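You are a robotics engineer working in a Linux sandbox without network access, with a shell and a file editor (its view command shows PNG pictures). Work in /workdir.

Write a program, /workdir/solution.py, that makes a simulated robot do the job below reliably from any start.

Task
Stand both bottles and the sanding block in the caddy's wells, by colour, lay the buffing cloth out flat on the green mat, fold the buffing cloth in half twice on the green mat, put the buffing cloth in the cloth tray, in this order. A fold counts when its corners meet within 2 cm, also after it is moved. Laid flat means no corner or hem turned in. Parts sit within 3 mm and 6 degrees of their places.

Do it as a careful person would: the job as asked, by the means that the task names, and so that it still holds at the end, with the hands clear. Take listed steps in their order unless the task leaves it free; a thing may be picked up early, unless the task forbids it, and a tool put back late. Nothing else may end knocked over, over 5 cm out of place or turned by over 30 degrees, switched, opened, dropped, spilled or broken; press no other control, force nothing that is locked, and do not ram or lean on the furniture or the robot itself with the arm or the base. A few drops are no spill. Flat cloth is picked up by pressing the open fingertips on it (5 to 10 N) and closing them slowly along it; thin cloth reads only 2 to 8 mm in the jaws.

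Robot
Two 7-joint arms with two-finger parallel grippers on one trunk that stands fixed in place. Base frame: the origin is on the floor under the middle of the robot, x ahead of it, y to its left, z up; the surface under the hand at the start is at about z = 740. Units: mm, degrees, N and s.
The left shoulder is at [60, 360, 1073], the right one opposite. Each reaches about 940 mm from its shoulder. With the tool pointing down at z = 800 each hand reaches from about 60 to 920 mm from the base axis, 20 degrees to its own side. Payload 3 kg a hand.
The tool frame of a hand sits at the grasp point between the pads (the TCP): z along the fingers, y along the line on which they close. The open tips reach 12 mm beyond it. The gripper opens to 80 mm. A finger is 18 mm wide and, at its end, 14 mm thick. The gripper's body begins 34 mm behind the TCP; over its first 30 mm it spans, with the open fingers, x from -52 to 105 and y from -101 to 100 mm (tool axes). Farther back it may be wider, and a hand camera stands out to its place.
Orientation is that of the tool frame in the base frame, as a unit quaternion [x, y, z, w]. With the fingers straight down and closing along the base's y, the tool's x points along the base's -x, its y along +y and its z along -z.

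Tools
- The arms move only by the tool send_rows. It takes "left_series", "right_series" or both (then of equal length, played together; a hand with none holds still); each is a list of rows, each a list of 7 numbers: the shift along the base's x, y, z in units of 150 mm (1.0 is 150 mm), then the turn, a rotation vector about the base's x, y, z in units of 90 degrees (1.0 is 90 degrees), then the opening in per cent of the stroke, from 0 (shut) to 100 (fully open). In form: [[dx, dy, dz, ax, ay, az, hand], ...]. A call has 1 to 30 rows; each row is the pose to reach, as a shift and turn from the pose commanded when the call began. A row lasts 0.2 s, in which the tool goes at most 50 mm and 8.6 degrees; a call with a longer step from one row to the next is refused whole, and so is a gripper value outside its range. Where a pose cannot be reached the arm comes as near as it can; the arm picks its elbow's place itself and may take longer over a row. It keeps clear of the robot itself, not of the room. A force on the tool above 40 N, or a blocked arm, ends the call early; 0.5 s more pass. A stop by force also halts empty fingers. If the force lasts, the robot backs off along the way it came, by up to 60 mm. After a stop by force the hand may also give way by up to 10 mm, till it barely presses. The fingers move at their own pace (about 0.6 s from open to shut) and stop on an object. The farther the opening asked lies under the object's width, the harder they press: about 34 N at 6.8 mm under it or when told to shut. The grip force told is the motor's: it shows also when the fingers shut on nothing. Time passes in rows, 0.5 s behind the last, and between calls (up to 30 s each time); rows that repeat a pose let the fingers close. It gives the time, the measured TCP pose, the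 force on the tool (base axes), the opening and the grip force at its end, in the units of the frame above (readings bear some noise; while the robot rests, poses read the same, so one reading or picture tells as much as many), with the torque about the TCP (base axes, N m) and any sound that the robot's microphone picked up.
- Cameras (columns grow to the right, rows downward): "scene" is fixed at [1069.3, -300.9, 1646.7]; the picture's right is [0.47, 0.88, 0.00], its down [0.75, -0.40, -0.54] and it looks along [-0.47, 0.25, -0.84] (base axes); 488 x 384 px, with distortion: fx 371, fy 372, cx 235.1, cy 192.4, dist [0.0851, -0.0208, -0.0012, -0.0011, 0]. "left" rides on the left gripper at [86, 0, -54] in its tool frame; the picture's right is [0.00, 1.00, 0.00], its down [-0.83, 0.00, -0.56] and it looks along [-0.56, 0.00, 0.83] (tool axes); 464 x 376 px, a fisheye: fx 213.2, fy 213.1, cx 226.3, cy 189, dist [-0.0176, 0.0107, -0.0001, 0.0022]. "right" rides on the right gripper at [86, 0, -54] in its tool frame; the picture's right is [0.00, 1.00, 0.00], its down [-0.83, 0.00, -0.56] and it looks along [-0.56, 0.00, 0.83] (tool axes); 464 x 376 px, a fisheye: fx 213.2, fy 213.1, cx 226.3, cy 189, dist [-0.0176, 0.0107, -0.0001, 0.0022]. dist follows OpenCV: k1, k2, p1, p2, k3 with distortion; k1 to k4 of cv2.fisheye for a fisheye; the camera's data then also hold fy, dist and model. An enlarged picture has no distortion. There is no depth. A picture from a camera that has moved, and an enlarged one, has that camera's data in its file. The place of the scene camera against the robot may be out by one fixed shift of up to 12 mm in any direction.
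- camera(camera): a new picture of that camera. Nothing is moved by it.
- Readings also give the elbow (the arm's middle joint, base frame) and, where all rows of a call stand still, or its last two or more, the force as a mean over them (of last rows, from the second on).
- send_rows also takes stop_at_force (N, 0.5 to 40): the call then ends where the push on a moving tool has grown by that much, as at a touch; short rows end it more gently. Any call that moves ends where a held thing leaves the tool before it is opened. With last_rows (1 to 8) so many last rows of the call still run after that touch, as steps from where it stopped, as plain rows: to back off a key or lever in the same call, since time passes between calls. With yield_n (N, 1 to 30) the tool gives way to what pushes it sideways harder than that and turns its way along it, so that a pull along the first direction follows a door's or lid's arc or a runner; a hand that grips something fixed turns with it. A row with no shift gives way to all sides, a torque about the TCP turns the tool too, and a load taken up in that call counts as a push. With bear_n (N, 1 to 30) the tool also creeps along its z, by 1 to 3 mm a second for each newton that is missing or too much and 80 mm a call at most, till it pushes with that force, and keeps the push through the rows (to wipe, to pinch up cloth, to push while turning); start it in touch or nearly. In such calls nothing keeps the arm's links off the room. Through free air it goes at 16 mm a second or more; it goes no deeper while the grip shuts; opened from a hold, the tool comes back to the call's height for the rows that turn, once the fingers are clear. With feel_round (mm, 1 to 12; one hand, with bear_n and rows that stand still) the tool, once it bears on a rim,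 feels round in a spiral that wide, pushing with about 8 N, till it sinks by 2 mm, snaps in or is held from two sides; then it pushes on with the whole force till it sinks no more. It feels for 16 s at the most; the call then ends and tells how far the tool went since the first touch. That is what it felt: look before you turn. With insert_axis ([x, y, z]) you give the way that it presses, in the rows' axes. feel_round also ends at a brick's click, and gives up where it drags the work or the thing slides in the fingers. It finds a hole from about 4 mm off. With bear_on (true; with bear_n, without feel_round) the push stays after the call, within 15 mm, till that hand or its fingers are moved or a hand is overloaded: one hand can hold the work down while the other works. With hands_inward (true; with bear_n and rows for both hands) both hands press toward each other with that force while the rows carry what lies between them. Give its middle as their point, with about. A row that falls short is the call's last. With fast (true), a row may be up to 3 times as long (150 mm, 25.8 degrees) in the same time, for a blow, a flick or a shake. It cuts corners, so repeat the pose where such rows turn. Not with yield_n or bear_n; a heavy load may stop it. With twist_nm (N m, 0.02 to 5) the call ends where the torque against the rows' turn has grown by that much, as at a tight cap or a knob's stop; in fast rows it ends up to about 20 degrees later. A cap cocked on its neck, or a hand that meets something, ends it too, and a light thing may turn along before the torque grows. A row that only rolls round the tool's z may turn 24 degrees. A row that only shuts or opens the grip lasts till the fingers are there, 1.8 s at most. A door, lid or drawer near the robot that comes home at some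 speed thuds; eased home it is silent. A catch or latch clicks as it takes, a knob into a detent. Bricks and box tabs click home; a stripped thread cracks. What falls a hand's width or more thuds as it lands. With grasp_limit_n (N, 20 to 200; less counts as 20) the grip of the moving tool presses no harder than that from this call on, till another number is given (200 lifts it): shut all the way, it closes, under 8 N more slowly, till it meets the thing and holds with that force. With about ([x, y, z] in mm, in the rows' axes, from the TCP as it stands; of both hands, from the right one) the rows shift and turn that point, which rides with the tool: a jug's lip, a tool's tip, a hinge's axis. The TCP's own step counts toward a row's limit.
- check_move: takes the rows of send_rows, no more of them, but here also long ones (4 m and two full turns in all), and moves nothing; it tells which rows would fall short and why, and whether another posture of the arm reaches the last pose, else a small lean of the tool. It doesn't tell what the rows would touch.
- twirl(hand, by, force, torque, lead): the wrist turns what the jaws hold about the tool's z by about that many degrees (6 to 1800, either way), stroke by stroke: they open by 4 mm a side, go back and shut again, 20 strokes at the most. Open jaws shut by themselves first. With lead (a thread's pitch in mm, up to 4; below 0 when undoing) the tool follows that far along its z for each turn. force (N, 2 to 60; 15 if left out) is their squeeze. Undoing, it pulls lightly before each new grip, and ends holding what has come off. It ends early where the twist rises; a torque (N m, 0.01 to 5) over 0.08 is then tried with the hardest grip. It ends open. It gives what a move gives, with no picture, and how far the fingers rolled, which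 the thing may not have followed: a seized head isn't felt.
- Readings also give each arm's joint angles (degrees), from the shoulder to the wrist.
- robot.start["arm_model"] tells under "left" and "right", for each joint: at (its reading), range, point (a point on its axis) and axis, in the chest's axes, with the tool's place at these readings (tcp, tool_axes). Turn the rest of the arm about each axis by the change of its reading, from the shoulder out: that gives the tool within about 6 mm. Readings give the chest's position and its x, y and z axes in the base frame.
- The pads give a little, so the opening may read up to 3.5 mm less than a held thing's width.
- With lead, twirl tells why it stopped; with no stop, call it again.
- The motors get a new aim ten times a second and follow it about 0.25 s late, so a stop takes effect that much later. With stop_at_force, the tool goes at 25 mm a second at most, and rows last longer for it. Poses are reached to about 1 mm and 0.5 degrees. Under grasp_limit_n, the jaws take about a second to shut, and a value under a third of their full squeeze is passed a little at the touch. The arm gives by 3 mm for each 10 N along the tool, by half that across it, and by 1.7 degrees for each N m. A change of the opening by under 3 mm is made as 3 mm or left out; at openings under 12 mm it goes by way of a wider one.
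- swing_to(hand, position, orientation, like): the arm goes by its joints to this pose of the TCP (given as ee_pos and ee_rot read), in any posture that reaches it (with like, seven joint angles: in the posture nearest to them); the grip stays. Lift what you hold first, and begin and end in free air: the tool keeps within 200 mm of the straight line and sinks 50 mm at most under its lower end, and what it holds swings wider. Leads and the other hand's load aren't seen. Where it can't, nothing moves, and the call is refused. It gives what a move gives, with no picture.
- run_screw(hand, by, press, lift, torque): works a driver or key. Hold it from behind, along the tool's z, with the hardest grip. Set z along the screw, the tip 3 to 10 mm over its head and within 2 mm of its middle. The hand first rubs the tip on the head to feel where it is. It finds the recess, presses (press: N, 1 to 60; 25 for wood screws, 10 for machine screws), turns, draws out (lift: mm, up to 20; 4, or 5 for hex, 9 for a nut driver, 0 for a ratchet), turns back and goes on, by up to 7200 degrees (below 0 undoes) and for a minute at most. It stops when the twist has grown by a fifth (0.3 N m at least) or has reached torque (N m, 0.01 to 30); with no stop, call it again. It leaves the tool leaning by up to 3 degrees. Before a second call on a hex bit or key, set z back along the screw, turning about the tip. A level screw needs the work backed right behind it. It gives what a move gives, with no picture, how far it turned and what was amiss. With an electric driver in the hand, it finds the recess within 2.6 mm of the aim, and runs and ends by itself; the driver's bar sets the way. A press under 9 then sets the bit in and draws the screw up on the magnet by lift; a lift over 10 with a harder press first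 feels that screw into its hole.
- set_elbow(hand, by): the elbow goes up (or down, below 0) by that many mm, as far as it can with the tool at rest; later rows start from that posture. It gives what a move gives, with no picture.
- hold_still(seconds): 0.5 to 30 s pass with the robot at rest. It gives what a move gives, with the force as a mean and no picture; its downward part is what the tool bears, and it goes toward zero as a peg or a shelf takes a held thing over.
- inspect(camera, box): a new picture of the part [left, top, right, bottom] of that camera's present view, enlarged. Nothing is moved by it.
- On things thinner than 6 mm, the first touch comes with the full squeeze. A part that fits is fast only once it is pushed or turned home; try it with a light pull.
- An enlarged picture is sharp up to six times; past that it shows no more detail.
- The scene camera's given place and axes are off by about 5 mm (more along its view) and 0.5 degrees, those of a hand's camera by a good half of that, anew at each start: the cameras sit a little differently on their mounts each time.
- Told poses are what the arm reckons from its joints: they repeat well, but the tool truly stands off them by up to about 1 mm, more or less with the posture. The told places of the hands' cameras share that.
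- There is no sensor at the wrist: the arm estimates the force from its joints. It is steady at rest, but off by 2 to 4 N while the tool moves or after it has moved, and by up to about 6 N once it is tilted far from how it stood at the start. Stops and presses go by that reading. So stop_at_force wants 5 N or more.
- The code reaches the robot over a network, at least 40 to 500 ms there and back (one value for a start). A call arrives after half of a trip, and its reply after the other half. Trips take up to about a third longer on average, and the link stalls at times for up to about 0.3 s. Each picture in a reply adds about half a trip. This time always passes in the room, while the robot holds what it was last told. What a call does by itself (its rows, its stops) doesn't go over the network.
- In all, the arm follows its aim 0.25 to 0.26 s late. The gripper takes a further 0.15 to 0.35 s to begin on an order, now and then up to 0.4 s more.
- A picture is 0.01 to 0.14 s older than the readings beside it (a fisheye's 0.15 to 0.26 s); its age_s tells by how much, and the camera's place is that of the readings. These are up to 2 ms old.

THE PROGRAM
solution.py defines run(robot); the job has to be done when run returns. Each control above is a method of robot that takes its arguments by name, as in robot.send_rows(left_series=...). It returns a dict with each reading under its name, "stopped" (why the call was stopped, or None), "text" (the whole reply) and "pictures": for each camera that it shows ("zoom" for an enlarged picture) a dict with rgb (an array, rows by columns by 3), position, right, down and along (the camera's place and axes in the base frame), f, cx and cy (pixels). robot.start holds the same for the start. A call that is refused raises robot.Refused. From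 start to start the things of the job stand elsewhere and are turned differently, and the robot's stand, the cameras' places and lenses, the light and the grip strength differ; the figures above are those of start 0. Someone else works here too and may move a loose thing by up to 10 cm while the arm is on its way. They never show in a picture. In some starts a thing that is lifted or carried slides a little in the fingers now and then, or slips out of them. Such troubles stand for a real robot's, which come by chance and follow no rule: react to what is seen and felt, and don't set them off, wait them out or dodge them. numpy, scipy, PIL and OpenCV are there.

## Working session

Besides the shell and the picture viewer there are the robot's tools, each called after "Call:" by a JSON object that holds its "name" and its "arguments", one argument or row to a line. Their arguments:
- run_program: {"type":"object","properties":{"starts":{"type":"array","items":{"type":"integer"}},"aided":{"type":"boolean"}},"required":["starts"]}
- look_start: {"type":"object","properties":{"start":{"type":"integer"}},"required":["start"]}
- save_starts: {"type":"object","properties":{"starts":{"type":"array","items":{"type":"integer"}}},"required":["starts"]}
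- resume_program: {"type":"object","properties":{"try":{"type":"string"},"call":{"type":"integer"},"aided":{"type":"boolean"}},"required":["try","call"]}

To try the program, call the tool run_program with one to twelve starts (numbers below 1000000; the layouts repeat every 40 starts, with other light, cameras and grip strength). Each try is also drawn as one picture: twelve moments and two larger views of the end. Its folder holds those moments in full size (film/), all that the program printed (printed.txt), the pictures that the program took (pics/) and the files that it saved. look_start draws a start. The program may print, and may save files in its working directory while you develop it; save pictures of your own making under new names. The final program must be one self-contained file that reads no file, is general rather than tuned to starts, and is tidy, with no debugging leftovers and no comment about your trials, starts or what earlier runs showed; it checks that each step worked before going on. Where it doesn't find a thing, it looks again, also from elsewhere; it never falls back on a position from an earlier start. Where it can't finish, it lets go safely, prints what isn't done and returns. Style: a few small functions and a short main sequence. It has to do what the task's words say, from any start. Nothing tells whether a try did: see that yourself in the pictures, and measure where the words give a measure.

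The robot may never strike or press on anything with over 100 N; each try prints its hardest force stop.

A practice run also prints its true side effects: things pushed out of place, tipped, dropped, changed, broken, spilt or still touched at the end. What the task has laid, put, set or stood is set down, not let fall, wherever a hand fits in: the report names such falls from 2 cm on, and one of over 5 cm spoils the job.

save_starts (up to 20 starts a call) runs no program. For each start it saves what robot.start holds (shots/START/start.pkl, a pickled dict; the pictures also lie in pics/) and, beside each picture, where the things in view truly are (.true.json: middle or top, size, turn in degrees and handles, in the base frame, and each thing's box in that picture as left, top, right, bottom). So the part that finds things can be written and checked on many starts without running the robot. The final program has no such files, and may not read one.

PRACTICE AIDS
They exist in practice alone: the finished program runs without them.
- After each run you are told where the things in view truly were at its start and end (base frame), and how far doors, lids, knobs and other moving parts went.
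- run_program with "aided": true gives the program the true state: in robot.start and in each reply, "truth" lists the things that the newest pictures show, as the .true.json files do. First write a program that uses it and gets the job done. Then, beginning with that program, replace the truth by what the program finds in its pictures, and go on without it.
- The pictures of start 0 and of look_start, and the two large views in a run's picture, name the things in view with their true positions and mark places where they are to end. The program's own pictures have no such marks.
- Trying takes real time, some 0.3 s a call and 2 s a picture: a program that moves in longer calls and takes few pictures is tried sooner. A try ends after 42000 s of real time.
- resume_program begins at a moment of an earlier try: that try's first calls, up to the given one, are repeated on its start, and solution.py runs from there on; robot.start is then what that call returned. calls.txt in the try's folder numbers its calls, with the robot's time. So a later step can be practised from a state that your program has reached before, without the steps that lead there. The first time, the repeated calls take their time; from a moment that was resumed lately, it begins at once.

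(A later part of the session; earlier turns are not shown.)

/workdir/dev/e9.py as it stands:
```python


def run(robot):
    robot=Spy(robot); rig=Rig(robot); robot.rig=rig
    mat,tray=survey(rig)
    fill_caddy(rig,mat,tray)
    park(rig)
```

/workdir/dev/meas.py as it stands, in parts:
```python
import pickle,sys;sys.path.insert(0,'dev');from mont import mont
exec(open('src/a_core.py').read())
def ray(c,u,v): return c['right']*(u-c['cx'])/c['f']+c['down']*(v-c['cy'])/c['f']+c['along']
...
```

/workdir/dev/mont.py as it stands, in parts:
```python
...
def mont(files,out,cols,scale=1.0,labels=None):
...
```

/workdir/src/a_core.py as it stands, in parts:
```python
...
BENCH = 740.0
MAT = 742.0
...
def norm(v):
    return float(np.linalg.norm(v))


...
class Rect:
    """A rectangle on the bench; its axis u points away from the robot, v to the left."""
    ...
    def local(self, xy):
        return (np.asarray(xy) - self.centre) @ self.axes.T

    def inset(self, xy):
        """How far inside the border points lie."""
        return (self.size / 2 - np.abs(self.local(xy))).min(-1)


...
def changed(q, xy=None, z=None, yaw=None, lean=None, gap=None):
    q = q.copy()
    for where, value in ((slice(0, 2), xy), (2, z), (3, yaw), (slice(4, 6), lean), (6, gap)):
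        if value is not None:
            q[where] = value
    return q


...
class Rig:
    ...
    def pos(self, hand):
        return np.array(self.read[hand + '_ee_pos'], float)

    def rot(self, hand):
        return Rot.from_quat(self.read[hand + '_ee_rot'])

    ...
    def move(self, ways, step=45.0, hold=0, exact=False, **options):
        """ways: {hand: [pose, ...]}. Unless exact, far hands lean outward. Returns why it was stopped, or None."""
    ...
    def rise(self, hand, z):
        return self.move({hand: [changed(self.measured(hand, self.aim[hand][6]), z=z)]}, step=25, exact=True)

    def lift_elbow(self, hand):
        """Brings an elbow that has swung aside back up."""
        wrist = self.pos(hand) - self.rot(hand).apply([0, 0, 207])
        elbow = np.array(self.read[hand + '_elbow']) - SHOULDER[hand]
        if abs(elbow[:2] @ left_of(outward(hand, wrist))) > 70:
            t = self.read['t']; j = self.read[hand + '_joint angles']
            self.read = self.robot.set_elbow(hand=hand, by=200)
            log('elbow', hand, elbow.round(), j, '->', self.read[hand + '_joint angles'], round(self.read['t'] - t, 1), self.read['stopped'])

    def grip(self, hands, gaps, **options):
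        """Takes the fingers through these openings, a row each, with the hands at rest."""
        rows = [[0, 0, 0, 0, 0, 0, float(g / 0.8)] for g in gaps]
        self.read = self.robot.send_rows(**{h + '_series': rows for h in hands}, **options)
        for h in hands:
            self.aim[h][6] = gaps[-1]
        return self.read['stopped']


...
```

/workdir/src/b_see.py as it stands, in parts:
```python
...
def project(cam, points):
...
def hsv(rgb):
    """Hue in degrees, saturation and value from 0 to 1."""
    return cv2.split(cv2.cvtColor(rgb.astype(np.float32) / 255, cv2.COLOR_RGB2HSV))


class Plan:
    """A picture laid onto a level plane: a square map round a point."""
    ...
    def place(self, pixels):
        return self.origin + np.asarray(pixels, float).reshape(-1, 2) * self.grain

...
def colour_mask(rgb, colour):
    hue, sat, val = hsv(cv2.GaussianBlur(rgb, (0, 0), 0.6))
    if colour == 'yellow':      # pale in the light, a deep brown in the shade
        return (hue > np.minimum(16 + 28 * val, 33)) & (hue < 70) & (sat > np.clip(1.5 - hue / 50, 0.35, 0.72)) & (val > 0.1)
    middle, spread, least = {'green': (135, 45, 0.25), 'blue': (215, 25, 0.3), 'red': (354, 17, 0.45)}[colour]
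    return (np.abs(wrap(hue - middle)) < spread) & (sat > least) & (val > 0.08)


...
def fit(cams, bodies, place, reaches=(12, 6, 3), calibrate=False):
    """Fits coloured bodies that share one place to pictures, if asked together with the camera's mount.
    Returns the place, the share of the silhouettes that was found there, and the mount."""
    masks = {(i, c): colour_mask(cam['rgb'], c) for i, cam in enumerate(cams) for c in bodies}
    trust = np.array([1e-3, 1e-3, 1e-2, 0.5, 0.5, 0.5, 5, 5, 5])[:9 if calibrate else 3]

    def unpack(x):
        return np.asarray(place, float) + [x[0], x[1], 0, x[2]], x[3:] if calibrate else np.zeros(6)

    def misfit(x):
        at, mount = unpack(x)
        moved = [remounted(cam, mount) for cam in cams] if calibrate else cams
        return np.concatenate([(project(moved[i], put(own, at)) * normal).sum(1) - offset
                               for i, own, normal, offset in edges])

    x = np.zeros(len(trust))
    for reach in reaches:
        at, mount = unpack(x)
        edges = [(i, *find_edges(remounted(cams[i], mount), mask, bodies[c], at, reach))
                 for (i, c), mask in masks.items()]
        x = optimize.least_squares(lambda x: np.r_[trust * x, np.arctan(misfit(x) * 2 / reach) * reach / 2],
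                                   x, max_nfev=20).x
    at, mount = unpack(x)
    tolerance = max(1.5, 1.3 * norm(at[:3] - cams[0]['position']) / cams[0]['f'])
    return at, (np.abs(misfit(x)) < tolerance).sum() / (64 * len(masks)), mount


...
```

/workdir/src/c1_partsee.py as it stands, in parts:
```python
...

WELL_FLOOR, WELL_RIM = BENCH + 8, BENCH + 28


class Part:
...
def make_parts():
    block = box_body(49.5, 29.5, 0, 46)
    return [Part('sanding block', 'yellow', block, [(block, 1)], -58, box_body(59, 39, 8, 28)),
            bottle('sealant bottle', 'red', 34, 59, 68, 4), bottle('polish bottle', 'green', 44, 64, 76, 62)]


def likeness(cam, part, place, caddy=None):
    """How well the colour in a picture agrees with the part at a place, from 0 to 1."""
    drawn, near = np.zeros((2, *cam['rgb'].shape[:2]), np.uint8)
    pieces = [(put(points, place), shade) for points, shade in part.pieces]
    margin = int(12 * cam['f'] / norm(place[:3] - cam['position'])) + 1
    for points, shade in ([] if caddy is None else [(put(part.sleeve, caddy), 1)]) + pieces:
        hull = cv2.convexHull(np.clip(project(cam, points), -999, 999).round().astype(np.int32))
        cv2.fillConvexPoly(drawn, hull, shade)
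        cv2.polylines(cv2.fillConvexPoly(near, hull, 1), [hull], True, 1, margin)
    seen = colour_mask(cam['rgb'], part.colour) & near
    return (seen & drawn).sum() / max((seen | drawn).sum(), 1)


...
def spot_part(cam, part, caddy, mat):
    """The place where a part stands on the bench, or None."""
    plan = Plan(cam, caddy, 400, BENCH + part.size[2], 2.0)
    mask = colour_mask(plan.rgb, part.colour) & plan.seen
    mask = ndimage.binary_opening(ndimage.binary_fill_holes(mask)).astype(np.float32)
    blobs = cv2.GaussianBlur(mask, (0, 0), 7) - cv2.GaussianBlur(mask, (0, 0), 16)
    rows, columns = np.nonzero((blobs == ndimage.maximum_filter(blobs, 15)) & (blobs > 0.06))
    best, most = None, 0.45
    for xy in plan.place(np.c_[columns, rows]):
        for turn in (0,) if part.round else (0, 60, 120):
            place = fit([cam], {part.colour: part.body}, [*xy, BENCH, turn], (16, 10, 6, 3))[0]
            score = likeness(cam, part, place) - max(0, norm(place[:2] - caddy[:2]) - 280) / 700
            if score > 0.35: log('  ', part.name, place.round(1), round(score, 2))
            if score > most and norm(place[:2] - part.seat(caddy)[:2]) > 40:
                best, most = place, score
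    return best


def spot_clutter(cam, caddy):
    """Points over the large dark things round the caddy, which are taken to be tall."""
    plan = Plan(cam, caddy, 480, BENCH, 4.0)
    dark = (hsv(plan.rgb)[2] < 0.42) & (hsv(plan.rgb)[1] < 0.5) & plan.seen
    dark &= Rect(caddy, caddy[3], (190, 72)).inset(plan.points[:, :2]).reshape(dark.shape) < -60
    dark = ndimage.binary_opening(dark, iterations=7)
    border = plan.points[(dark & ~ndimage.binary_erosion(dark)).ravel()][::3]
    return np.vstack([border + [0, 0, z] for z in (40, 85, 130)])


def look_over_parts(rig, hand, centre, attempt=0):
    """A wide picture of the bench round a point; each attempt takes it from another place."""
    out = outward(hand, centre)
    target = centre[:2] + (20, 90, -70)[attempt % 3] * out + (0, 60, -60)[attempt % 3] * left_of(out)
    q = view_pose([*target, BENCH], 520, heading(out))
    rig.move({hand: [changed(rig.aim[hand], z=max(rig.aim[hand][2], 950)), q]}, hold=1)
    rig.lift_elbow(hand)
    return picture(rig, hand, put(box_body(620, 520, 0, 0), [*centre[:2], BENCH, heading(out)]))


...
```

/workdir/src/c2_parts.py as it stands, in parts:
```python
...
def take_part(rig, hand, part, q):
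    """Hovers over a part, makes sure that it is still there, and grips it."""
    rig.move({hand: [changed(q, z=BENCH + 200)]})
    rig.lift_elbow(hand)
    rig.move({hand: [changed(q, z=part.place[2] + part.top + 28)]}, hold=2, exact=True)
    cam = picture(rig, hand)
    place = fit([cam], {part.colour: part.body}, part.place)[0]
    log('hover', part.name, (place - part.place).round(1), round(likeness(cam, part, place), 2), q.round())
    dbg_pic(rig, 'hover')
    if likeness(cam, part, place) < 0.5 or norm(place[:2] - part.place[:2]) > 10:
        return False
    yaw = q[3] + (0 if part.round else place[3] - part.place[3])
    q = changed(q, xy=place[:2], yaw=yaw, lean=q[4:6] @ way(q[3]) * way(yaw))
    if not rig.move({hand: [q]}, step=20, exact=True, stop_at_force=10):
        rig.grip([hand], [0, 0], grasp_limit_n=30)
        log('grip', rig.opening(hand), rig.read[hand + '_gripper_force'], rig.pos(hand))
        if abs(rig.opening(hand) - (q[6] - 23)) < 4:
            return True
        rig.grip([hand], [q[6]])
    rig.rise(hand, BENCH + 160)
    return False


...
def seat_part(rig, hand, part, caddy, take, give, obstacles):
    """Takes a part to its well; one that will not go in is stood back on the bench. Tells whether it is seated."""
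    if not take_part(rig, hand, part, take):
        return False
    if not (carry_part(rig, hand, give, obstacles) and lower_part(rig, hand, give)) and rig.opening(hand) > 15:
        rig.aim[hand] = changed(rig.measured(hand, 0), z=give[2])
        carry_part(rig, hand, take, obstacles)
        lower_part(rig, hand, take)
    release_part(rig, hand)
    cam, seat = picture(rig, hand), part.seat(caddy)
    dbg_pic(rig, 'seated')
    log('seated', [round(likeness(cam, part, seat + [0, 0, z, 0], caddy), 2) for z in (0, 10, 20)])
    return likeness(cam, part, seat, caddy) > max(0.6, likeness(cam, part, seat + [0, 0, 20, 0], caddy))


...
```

View /workdir/runs/012_start10/film.png

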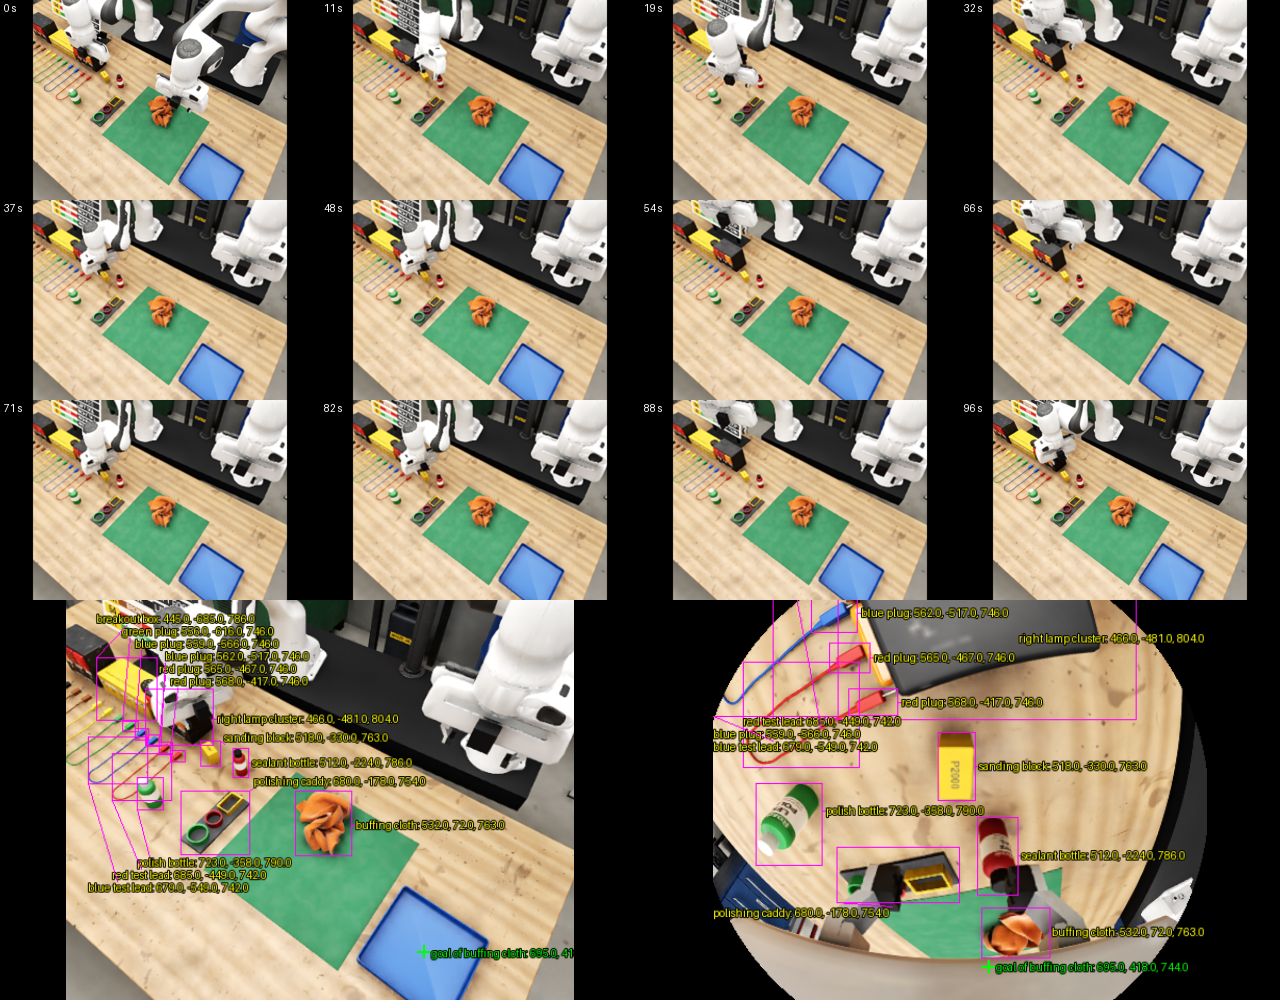

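```bash
cd /workdir && grep -v '^   ' runs/012_start10/log.txt | head -8 | cut -c1-200; grep -A3 -B1 -m1 STOP runs/012_start16/log.txt | cut -c1-200; grep -h elbow runs/012*/log.txt | head -4; cat > dev/t3.py <<'EOF'
import pickle,sys,time;sys.path.insert(0,'dev');from mont import mont
for f in ('a_core','b_see','c1_partsee'): exec(open(f'src/{f}.py').read())
log=lambda *a:None
I=[]
for f in sys.argv[1:]:
    cam,T,read,mount=pickle.load(open(f,'rb'))
    c=T['polishing caddy'];caddy=np.array([*c['centre'][:2],740,c['yaw']+180]); m=T['green mat_top'];mat=Rect(m['top'],m['yaw'],m['size'])
    im=cam['rgb'][:,:,::-1].copy(); P=spot_clutter(cam,caddy)
    for q in project(cam,P*[1,1,0]+[0,0,740]): cv2.circle(im,tuple(q.round().astype(int).tolist()),2,(255,0,255),-1)
    o=[]
    for p in make_parts():
        r=spot_part(cam,p,caddy,mat); t=np.array([*T[p.name]['centre'][:2],740,T[p.name]['yaw']])
        o.append((round(float(likeness(cam,p,t)),2),r if r is None else (round(float(likeness(cam,p,r)),2),round(norm(r[:2]-t[:2]),1))))
    print(f,o); I.append(im)
mont(I,'dev/m1.png',4,0.8)
EOF
python3 dev/t3.py runs/012_start{10,7,16,6}/p01* runs/012_start11/p1[1-3]*wide* runs/012_start14/p05*
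```

```text
caddy [ 684.  -177.2  740.   356.2] 0.9 0.45
calibrated [ 680.6 -177.8  740.   356.4] 1.0 [ 2.01 -0.57 -1.39 -0.09  0.2   0.02]
p01_wide t 21.4 call 13 []
order [('sanding block', 3), ('sealant bottle', 1), ('polish bottle', 5)]
  STOP call 15 stopped in row 5 (right hand): the force on the tool passed its limit at 127 N (the readings are from after th
hover sanding block [ 1.3 -1.   0.  -1.3] 0.94 [ 518. -330.  778.   68.    0.    0.   52.]
p02_hover t 26.3 call 16 [[37.3, 17.7, -29.6, 143.8, 21.8, 22.5, -79.5]]
  STOP call 17 stopped in row 1 (right hand): the force on the tool changed by as much as was asked; the commanded pose now l
p03_over t 40.5 call 20 [[-13.1, 32.0, 10.7, 119.7, -21.8, 17.9, 26.2]]
  STOP call 21 stopped in row 7 (left hand): the force on the tool changed by as much as was asked; the commanded pose now li
seat [-0.3  0.8  0. ] [-2.0, -0.6, 0.0]
p04_seated t 47.2 call 24 [[-15.5, 22.8, 14.3, 121.2, -16.6, 25.6, 22.1]]
seated [np.float64(0.93), np.float64(0.85), np.float64(0.76)]Traceback (most recent call last):
  File "/workdir/dev/t3.py", line 12, in <module>
    r=spot_part(cam,p,caddy,mat); t=np.array([*T[p.name]['centre'][:2],740,T[p.name]['yaw']])
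  File "<string>", line 80, in spot_part
  File "<string>", line 152, in fit
  File "<string>", line 30, in remounted
KeyError: 'tool'
```

View /workdir/dev/m1.png

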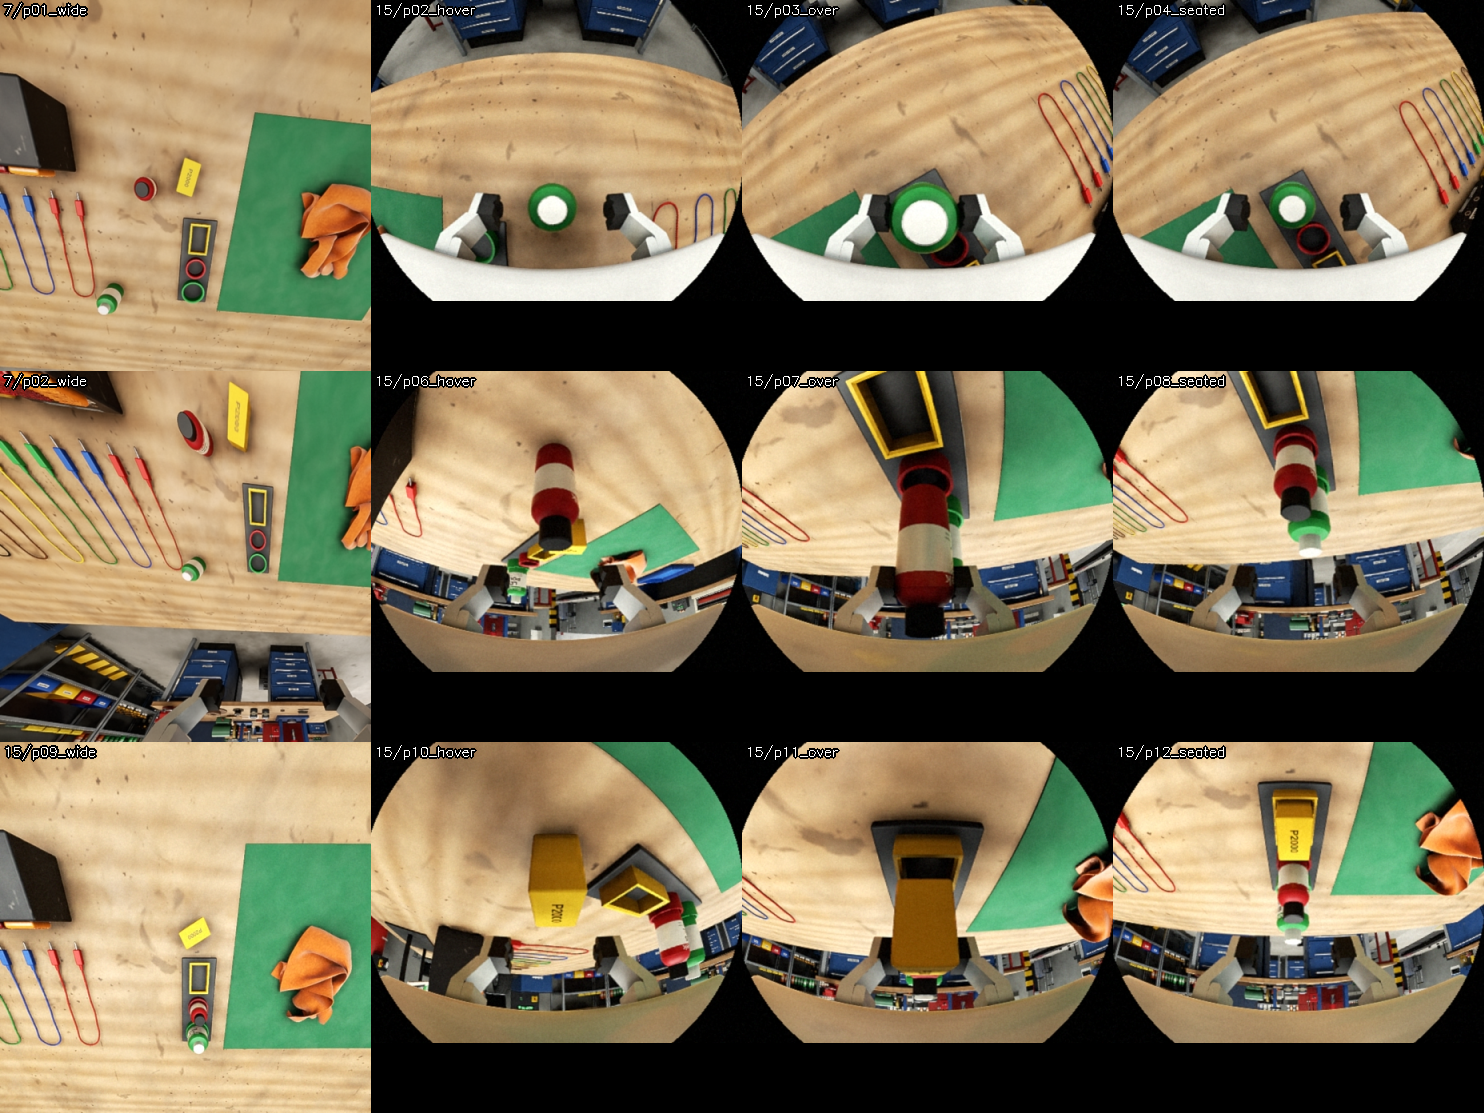

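```bash
cd /workdir && rm -f dev/m1.png; sed -i "s/^    c=T\['polishing caddy'\];/    h=min(HANDS,key=lambda h:-norm(mount[h])); cam=remounted(dict(cam,tool=Rot.from_quat(read[h+'_ee_rot'])),mount[h])\n    c=T['polishing caddy'];/" dev/t3.py; python3 dev/t3.py runs/012_start{10,7,16,6}/p01* runs/012_start11/p1[1-3]*wide* runs/012_start14/p05*;  grep -B3 -m1 MISS runs/012_start16/log.txt | cut -c1-200
```

```text
runs/012_start10/p01_wide.pkl [(0.94, (0.92, 0.4)), (0.67, (0.65, 0.9)), (0.77, (0.72, 1.9))]
runs/012_start7/p01_wide.pkl [(0.91, (0.95, 1.4)), (0.43, None), (0.63, (0.64, 1.2))]
runs/012_start16/p01_wide.pkl [(0.84, (0.89, 2.7)), (0.53, (0.6, 3.0)), (0.68, (0.72, 1.7))]
runs/012_start6/p01_wide.pkl [(0.86, (0.92, 2.4)), (0.57, (0.52, 2.0)), (0.61, (0.76, 2.5))]
runs/012_start11/p11_wide.pkl [(0.87, None), (0.57, (0.7, 2.2)), (0.74, (0.69, 2.1))]
runs/012_start11/p13_wide.pkl [(0.84, None), (0.51, (0.7, 2.6)), (0.77, (0.7, 2.9))]
runs/012_start14/p05_wide.pkl [(0.89, (0.89, 0.9)), (0.5, (0.45, 7.3)), (0.59, (0.47, 259.2))]
hover sealant bottle [-1.5  2.1  0.  37.4] 0.77 [778. 552. 805. -54.   0.  -0.  56.]
p06_hover t 58.1 call 29 [[-25.7, 50.1, 15.0, 75.8, -14.0, 55.7, -62.3]]
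  STOP call 30 stopped in row 3 (left hand): the force on the tool changed by as much as was asked; the commanded pose now li
MISS
```

View /workdir/dev/m1.png

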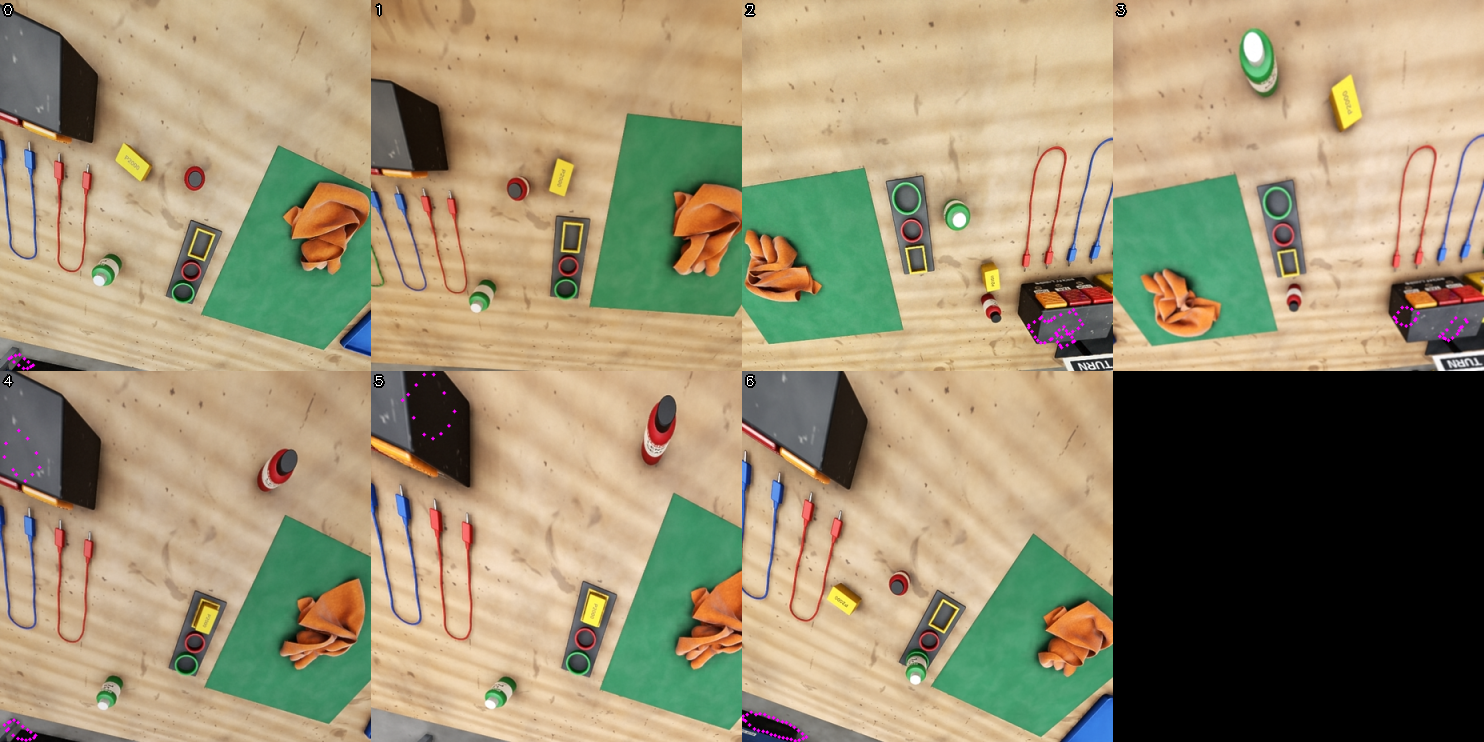

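```bash
cd /workdir && rm -f dev/m1.png; python3 - <<'EOF'
s=open('src/c1_partsee.py').read()
a=s.index('def spot_clutter'); b=s.index('def look_over_parts')
s=s[:a]+'''def spot_clutter(cam, caddy, mat):
    """Points over the large dark things round the caddy, and a fence before the rest of the bench."""
    plan = Plan(cam, caddy, 480, BENCH, 4.0)
    _, sat, val = hsv(cv2.GaussianBlur(plan.rgb, (0, 0), 1))
    dark = ((val < 0.3) | ((val < 0.68) & (sat < 0.17))) & plan.seen
    dark &= Rect(caddy, caddy[3], (190, 72)).inset(plan.points[:, :2]).reshape(dark.shape) < -60
    dark = ndimage.binary_closing(dark, iterations=2)
    dark = ndimage.binary_dilation(ndimage.binary_opening(dark, iterations=5), iterations=12, mask=dark)
    dark = ndimage.binary_dilation(dark, iterations=2)
    border = plan.points[(dark & ~ndimage.binary_erosion(dark)).ravel()][::3]
    side = np.sign(mat.local(caddy[:2])[1])
    fence = [[*(caddy[:2] + [u, side * 305] @ mat.axes), z] for u in range(-480, 481, 40) for z in (900, 1000, 1100)]
    return np.vstack([border + [0, 0, z] for z in (40, 85, 130)] + [fence])


'''+s[b:]
s=s.replace("    return (seen & drawn).sum() / max((seen | drawn).sum(), 1)","    return float(np.prod([(a & ndimage.binary_dilation(b)).sum() / max(a.sum(), 1) for a, b in ((seen, drawn), (drawn, seen))]))")
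s=s.replace("    rig.lift_elbow(hand)\n","    rig.tuck_elbow(hand, ELBOW_IN)\n")
s=s.replace("    mask = ndimage.binary_opening(ndimage.binary_fill","    if part.colour == 'green':\n        mask &= mat.inset(cam['position'][:2] + (plan.points[:, :2] - cam['position'][:2])\n                          * (cam['position'][2] - MAT) / (cam['position'][2] - plan.points[0, 2])).reshape(mask.shape) < -10\n    mask = ndimage.binary_opening(ndimage.binary_fill")
s=s.replace("BENCH + 28\n","BENCH + 28\nELBOW_IN = 40           # the elbow is swung toward the mat, away from what stands beyond the caddy\n",1)
open('src/c1_partsee.py','w').write(s)
a=open('src/a_core.py').read()
i=a.index("    def lift_elbow("); j=a.index("    def grip(")
a=a[:i]+'''    def tuck_elbow(self, hand, angle, slack=18):
        """Swings the elbow this far inward from upright, with the tool at rest."""
        joints = list(self.read[hand + '_joint angles'])
        if abs(joints[2] + angle) > slack:
            t = self.read['t']; j = list(joints)
            joints[0], joints[2] = joints[0] + joints[2] + angle, -angle
            try:
                self.read = self.robot.swing_to(hand=hand, position=self.pos(hand).tolist(),
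                                                orientation=self.rot(hand).as_quat().tolist(), like=joints)
            except self.robot.Refused as e:
                log('refused', e)
            log('elbow', hand, j, '->', self.read[hand + '_joint angles'], round(self.read['t'] - t, 1), self.read['stopped'])

'''+a[j:]
open('src/a_core.py','w').write(a)
s=open('src/c2_parts.py').read()
s=s.replace("    rig.lift_elbow(hand)\n","").replace("spot_clutter(cam, caddy)","spot_clutter(cam, caddy, mat)")
s=s.replace("""    rig.move({hand: [changed(q, z=BENCH + 200)]})
    rig.move({hand: [changed(q, z=part.place[2] + part.top + 28)]}, hold=2, exact=True)
""","""    rig.move({hand: [changed(q, z=BENCH + 300), changed(q, z=BENCH + 180)]})
    if rig.move({hand: [changed(q, z=part.place[2] + part.top + 28)]}, hold=2, exact=True, stop_at_force=12):
        rig.rise(hand, BENCH + 200)
        return False
""")
open('src/c2_parts.py','w').write(s)
EOF
sed -i 's/spot_clutter(cam,caddy)/spot_clutter(cam,caddy,mat)/' dev/t3.py;  python3 dev/t3.py runs/012_start{10,7,16,6}/p01* runs/012_start11/p1[1-3]*wide* runs/012_start14/p05*; cat src/a_core.py src/b_see.py src/c1_partsee.py src/c2_parts.py dev/dbg.py dev/e9.py > solution.py
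```

```text
runs/012_start10/p01_wide.pkl [(0.99, (0.98, 0.4)), (0.88, (0.89, 0.9)), (0.92, (0.89, 1.9))]
runs/012_start7/p01_wide.pkl [(0.99, (1.0, 1.4)), (0.55, (0.59, 6.9)), (0.79, (0.82, 1.2))]
runs/012_start16/p01_wide.pkl [(0.92, (0.99, 2.7)), (0.65, (0.76, 3.0)), (0.79, (0.87, 1.7))]
runs/012_start6/p01_wide.pkl [(0.92, (0.98, 2.4)), (0.74, (0.7, 2.0)), (0.72, (0.88, 2.5))]
runs/012_start11/p11_wide.pkl [(0.95, None), (0.69, (0.84, 2.2)), (0.89, (0.86, 2.1))]
runs/012_start11/p13_wide.pkl [(0.94, None), (0.59, (0.83, 2.6)), (0.92, (0.88, 2.9))]
runs/012_start14/p05_wide.pkl [(0.97, (0.98, 0.9)), (0.65, (0.63, 7.3)), (0.73, None)]
```

View /workdir/dev/m1.png

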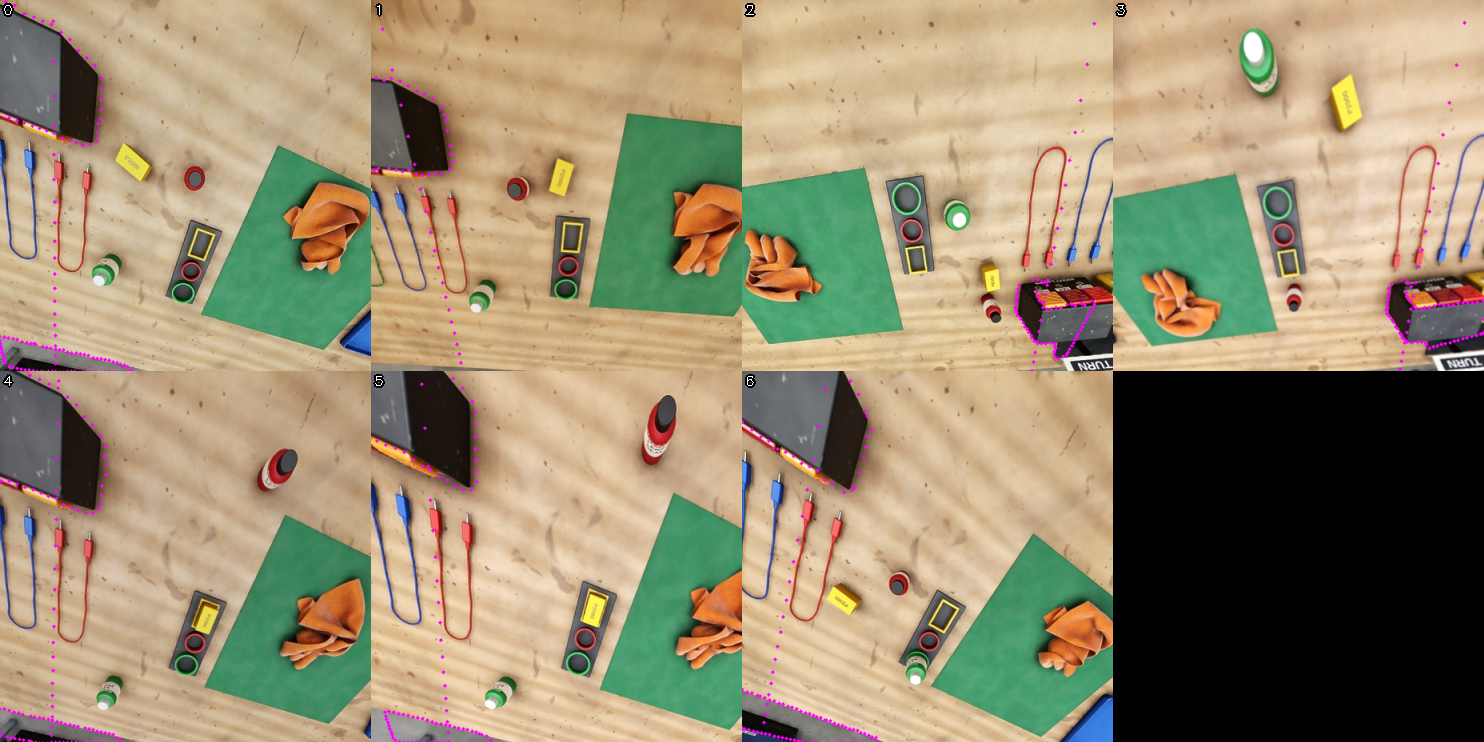

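```bash
cd /workdir && python3 - <<'EOF'
s=open('src/c1_partsee.py').read()
s=s.replace("    fence = [[","    border = border[side * (mat.local(border[:, :2])[:, 1] - mat.local(caddy[:2])[1]) > 150]\n    fence = [[")
s=s.replace("best, most = None, 0.45","best, most = None, 0.5")
open('src/c1_partsee.py','w').write(s)
s=open('src/c2_parts.py').read()
s=s.replace("part.body}, part.place)[0]","part.body}, part.place, (16, 8, 4, 3))[0]").replace("part.place[:2]) > 10","part.place[:2]) > 14")
s=s.replace("[round(likeness(cam, part, seat + [0, 0, z, 0], caddy), 2) for","[round(likeness(cam, part, seat + [0, 0, z, 0], caddy), 2) for")
open('src/c2_parts.py','w').write(s)
s=open('src/b_see.py').read()
s=s.replace("masks = {(i, c): colour_mask(cam['rgb'], c) for","masks = {(i, c): ndimage.binary_fill_holes(colour_mask(cam['rgb'], c)) for")
open('src/b_see.py','w').write(s)
EOF
cat src/a_core.py src/b_see.py src/c1_partsee.py src/c2_parts.py dev/dbg.py dev/e9.py > solution.py
```

```text
(no output)
```

Call:
{"name": "run_program", "arguments": {
  "starts": [10,11,54,2,18],
  "aided": true
}}

```text
start 10: the program crashed; ended at 144 s after 67 calls; force stops 0; side effects: none; picture: runs/013_start10/film.png
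truly, at the start (base frame, mm): polish bottle middle [723.0, -358.0, 790.0], turned -23.0 degrees; sealant bottle middle [512.0, -224.0, 786.0], turned -68.0 degrees; sanding block middle [518.0, -330.0, 763.0], turned 68.0 degrees; buffing cloth middle [532.0, 72.0, 763.0], its own corners [[583.0, 62.0, 743.0], [606.0, 138.0, 762.0], [506.0, 39.0, 754.0], [528.0, -27.0, 746.0]], 21% lying open; green mat top [627.0, 96.0, 742.0], turned 87.0 degrees; cloth tray top [695.0, 418.0, 744.0], turned 85.0 degrees; polishing caddy middle [680.0, -178.0, 754.0], turned 177.0 degrees; red plug middle [568.0, -417.0, 746.0], turned 87.0 degrees; right lamp cluster middle [466.0, -481.0, 804.0], turned 87.0 degrees; red plug middle [565.0, -467.0, 746.0], turned 87.0 degrees; red test lead middle [685.0, -449.0, 742.0]; blue plug middle [562.0, -517.0, 746.0], turned 87.0 degrees; cloth tray middle [695.0, 418.0, 752.0], turned 85.0 degrees; blue test lead middle [679.0, -549.0, 742.0]; blue plug middle [559.0, -566.0, 746.0], turned 87.0 degrees; green plug middle [556.0, -616.0, 746.0], turned 87.0 degrees
truly, at the end (base frame, mm): polish bottle middle [743.0, -186.0, 798.0], turned -36.0 degrees; sealant bottle middle [685.0, -181.0, 794.0], turned -71.0 degrees; sanding block middle [623.0, -176.0, 771.0], turned 175.0 degrees; buffing cloth middle [532.0, 72.0, 763.0], its own corners [[583.0, 62.0, 743.0], [606.0, 138.0, 762.0], [506.0, 39.0, 754.0], [528.0, -27.0, 746.0]], 21% lying open; green mat top [627.0, 96.0, 742.0], turned 87.0 degrees; cloth tray top [695.0, 418.0, 744.0], turned 85.0 degrees; polishing caddy middle [681.0, -181.0, 754.0], turned 175.0 degrees
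Traceback (most recent call last):
  File "solution.py", line 762, in run
    fill_caddy(rig,mat,tray)
    ~~~~~~~~~~^^^^^^^^^^^^^^
  File "solution.py", line 701, in fill_caddy
    raise Failed('not in the caddy: ' + ', '.join(p.name for p in loose))
<run_path>.Failed: not in the caddy: polish bottle

start 11: the program ran to its end; ended at 262 s after 116 calls; force stops 0; side effects: none; picture: runs/013_start11/film.png
truly, at the start (base frame, mm): polish bottle middle [938.0, -283.0, 790.0], turned -44.0 degrees; sealant bottle middle [469.0, -95.0, 786.0], turned 95.0 degrees; sanding block middle [856.0, -231.0, 763.0], turned -79.0 degrees; buffing cloth middle [661.0, 138.0, 764.0], its own corners [[701.0, 85.0, 743.0], [754.0, 136.0, 759.0], [579.0, 119.0, 743.0], [617.0, 55.0, 746.0]], 23% lying open; green mat top [698.0, 151.0, 742.0], turned 88.0 degrees; cloth tray top [759.0, 524.0, 744.0], turned 113.0 degrees; wiring chart middle [382.0, -629.0, 930.0], turned 88.0 degrees; breakout box middle [537.0, -635.0, 786.0], turned 88.0 degrees; left lamp cluster middle [539.0, -840.0, 804.0], turned 88.0 degrees; green plug middle [646.0, -563.0, 746.0], turned 88.0 degrees; right lamp cluster middle [552.0, -430.0, 804.0], turned 88.0 degrees; blue plug middle [648.0, -513.0, 746.0], turned 88.0 degrees; blue plug middle [649.0, -463.0, 746.0], turned 88.0 degrees; cloth tray middle [759.0, 524.0, 752.0], turned 113.0 degrees; red plug middle [651.0, -413.0, 746.0], turned 88.0 degrees
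truly, at the end (base frame, mm): polish bottle middle [820.0, -123.0, 798.0], turned 0.0 degrees; sealant bottle middle [762.0, -122.0, 794.0], turned -174.0 degrees; sanding block middle [698.0, -121.0, 773.0], turned -177.0 degrees; buffing cloth middle [661.0, 138.0, 764.0], its own corners [[701.0, 85.0, 743.0], [754.0, 136.0, 759.0], [579.0, 119.0, 743.0], [617.0, 55.0, 746.0]], 23% lying open; green mat top [698.0, 151.0, 742.0], turned 88.0 degrees; cloth tray top [759.0, 524.0, 744.0], turned 113.0 degrees; right lamp cluster middle [552.0, -430.0, 804.0], turned 88.0 degrees; wiring chart middle [382.0, -629.0, 930.0], turned 88.0 degrees

start 54: the program crashed; ended at 254 s after 111 calls; force stops 0; side effects: none; picture: runs/013_start54/film.png
truly, at the start (base frame, mm): polish bottle middle [871.0, -199.0, 790.0], turned -47.0 degrees; sealant bottle middle [648.0, -206.0, 786.0], turned 137.0 degrees; sanding block middle [717.0, -303.0, 763.0], turned -109.0 degrees; buffing cloth middle [632.0, 199.0, 761.0], its own corners [[674.0, 166.0, 743.0], [711.0, 243.0, 762.0], [582.0, 173.0, 743.0], [610.0, 106.0, 743.0]], 22% lying open; green mat top [709.0, 166.0, 742.0], turned 81.0 degrees; cloth tray top [820.0, 501.0, 744.0], turned 94.0 degrees; wiring chart middle [305.0, -572.0, 930.0], turned 81.0 degrees; breakout box middle [458.0, -595.0, 786.0], turned 81.0 degrees; left lamp cluster middle [437.0, -799.0, 804.0], turned 81.0 degrees; right lamp cluster middle [498.0, -394.0, 804.0], turned 81.0 degrees; green plug middle [575.0, -537.0, 746.0], turned 81.0 degrees; blue plug middle [583.0, -487.0, 746.0], turned 81.0 degrees; blue plug middle [590.0, -438.0, 746.0], turned 81.0 degrees; red plug middle [598.0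, -388.0, 746.0], turned 81.0 degrees
truly, at the end (base frame, mm): polish bottle middle [800.0, -121.0, 798.0], turned 1.0 degrees; sealant bottle middle [742.0, -112.0, 794.0], turned 72.0 degrees; sanding block middle [777.0, -296.0, 755.0], turned 174.0 degrees; buffing cloth middle [632.0, 199.0, 761.0], its own corners [[674.0, 166.0, 743.0], [711.0, 243.0, 762.0], [582.0, 173.0, 743.0], [610.0, 106.0, 743.0]], 22% lying open; green mat top [709.0, 166.0, 742.0], turned 81.0 degrees; cloth tray top [820.0, 501.0, 744.0], turned 94.0 degrees; red test lead middle [719.0, -382.0, 742.0]; red plug middle [605.0, -339.0, 746.0], turned 81.0 degrees; blue test lead middle [704.0, -481.0, 742.0]; red plug middle [598.0, -388.0, 746.0], turned 81.0 degrees; polishing caddy middle [738.0, -111.0, 754.0], turned 171.0 degrees; blue plug middle [590.0, -438.0, 746.0], turned 81.0 degrees; blue plug middle [583.0, -487.0, 746.0], turned 81.0 degrees; right lamp cluster middle [498.0, -394.0, 804.0], turned 81.0 degrees; breakout box middle [458.0, -595.0, 786.0], turned 81.0 degrees
Traceback (most recent call last):
  File "solution.py", line 762, in run
    fill_caddy(rig,mat,tray)
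    ~~~~~~~~~~^^^^^^^^^^^^^^
  File "solution.py", line 701, in fill_caddy
    raise Failed('not in the caddy: ' + ', '.join(p.name for p in loose))
<run_path>.Failed: not in the caddy: sanding block

start 2: the program ran to its end; ended at 112 s after 55 calls; force stops 0; side effects: none; picture: runs/013_start2/film.png
truly, at the start (base frame, mm): polish bottle middle [721.0, -370.0, 790.0], turned 135.0 degrees; sealant bottle middle [567.0, -362.0, 786.0], turned -12.0 degrees; sanding block middle [612.0, -292.0, 763.0], turned 175.0 degrees; buffing cloth middle [644.0, 59.0, 766.0], its own corners [[698.0, 51.0, 743.0], [709.0, 137.0, 757.0], [622.0, 4.0, 762.0], [640.0, -50.0, 743.0]], 21% lying open; green mat top [634.0, 75.0, 742.0], turned 92.0 degrees; cloth tray top [601.0, 428.0, 744.0], turned 91.0 degrees; right lamp cluster middle [525.0, -514.0, 804.0], turned 92.0 degrees; red plug middle [621.0, -441.0, 746.0], turned 92.0 degrees; cloth tray middle [601.0, 428.0, 752.0], turned 91.0 degrees; polishing caddy middle [711.0, -193.0, 754.0], turned -178.0 degrees; red plug middle [622.0, -491.0, 746.0], turned 92.0 degrees; blue plug middle [623.0, -541.0, 746.0], turned 92.0 degrees; red test lead middle [740.0, -463.0, 742.0]
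truly, at the end (base frame, mm): polish bottle middle [774.0, -192.0, 798.0], turned 143.0 degrees; sealant bottle middle [716.0, -193.0, 794.0], turned 144.0 degrees; sanding block middle [653.0, -195.0, 771.0], turned -178.0 degrees; buffing cloth middle [644.0, 59.0, 766.0], its own corners [[698.0, 51.0, 743.0], [709.0, 137.0, 757.0], [622.0, 4.0, 762.0], [640.0, -50.0, 743.0]], 21% lying open; green mat top [634.0, 75.0, 742.0], turned 92.0 degrees; cloth tray top [601.0, 428.0, 744.0], turned 91.0 degrees; right lamp cluster middle [525.0, -514.0, 804.0], turned 92.0 degrees

start 18: the program ran to its end; ended at 130 s after 55 calls; force stops 0; side effects: none; picture: runs/013_start18/film.png
truly, at the start (base frame, mm): polish bottle middle [940.0, -252.0, 790.0], turned -38.0 degrees; sealant bottle middle [683.0, -404.0, 786.0], turned -77.0 degrees; sanding block middle [752.0, -359.0, 763.0], turned 88.0 degrees; buffing cloth middle [674.0, 37.0, 765.0], its own corners [[719.0, -6.0, 743.0], [745.0, 62.0, 767.0], [589.0, 20.0, 743.0], [618.0, -48.0, 757.0]], 22% lying open; green mat top [653.0, 34.0, 742.0], turned 97.0 degrees; cloth tray top [626.0, 388.0, 744.0], turned 98.0 degrees; cloth tray middle [626.0, 388.0, 752.0], turned 98.0 degrees; polishing caddy middle [754.0, -226.0, 754.0], turned -173.0 degrees; red plug middle [684.0, -481.0, 746.0], turned 97.0 degrees; right lamp cluster middle [595.0, -562.0, 804.0], turned 97.0 degrees; red plug middle [690.0, -531.0, 746.0], turned 97.0 degrees; red test lead middle [805.0, -492.0, 742.0]; blue plug middle [696.0, -580.0, 746.0], turned 97.0 degrees; blue plug middle [701.0, -630.0, 746.0], turned 97.0 degrees; blue test lead middle [817.0, -592.0, 742.0]
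truly, at the end (base frame, mm): polish bottle middle [815.0, -219.0, 798.0], turned -101.0 degrees; sealant bottle middle [758.0, -226.0, 794.0], turned 85.0 degrees; sanding block middle [697.0, -233.0, 771.0], turned 6.0 degrees; buffing cloth middle [674.0, 37.0, 765.0], its own corners [[719.0, -6.0, 743.0], [745.0, 62.0, 767.0], [589.0, 20.0, 743.0], [618.0, -48.0, 757.0]], 22% lying open; green mat top [653.0, 34.0, 742.0], turned 97.0 degrees; cloth tray top [626.0, 388.0, 744.0], turned 98.0 degrees
```

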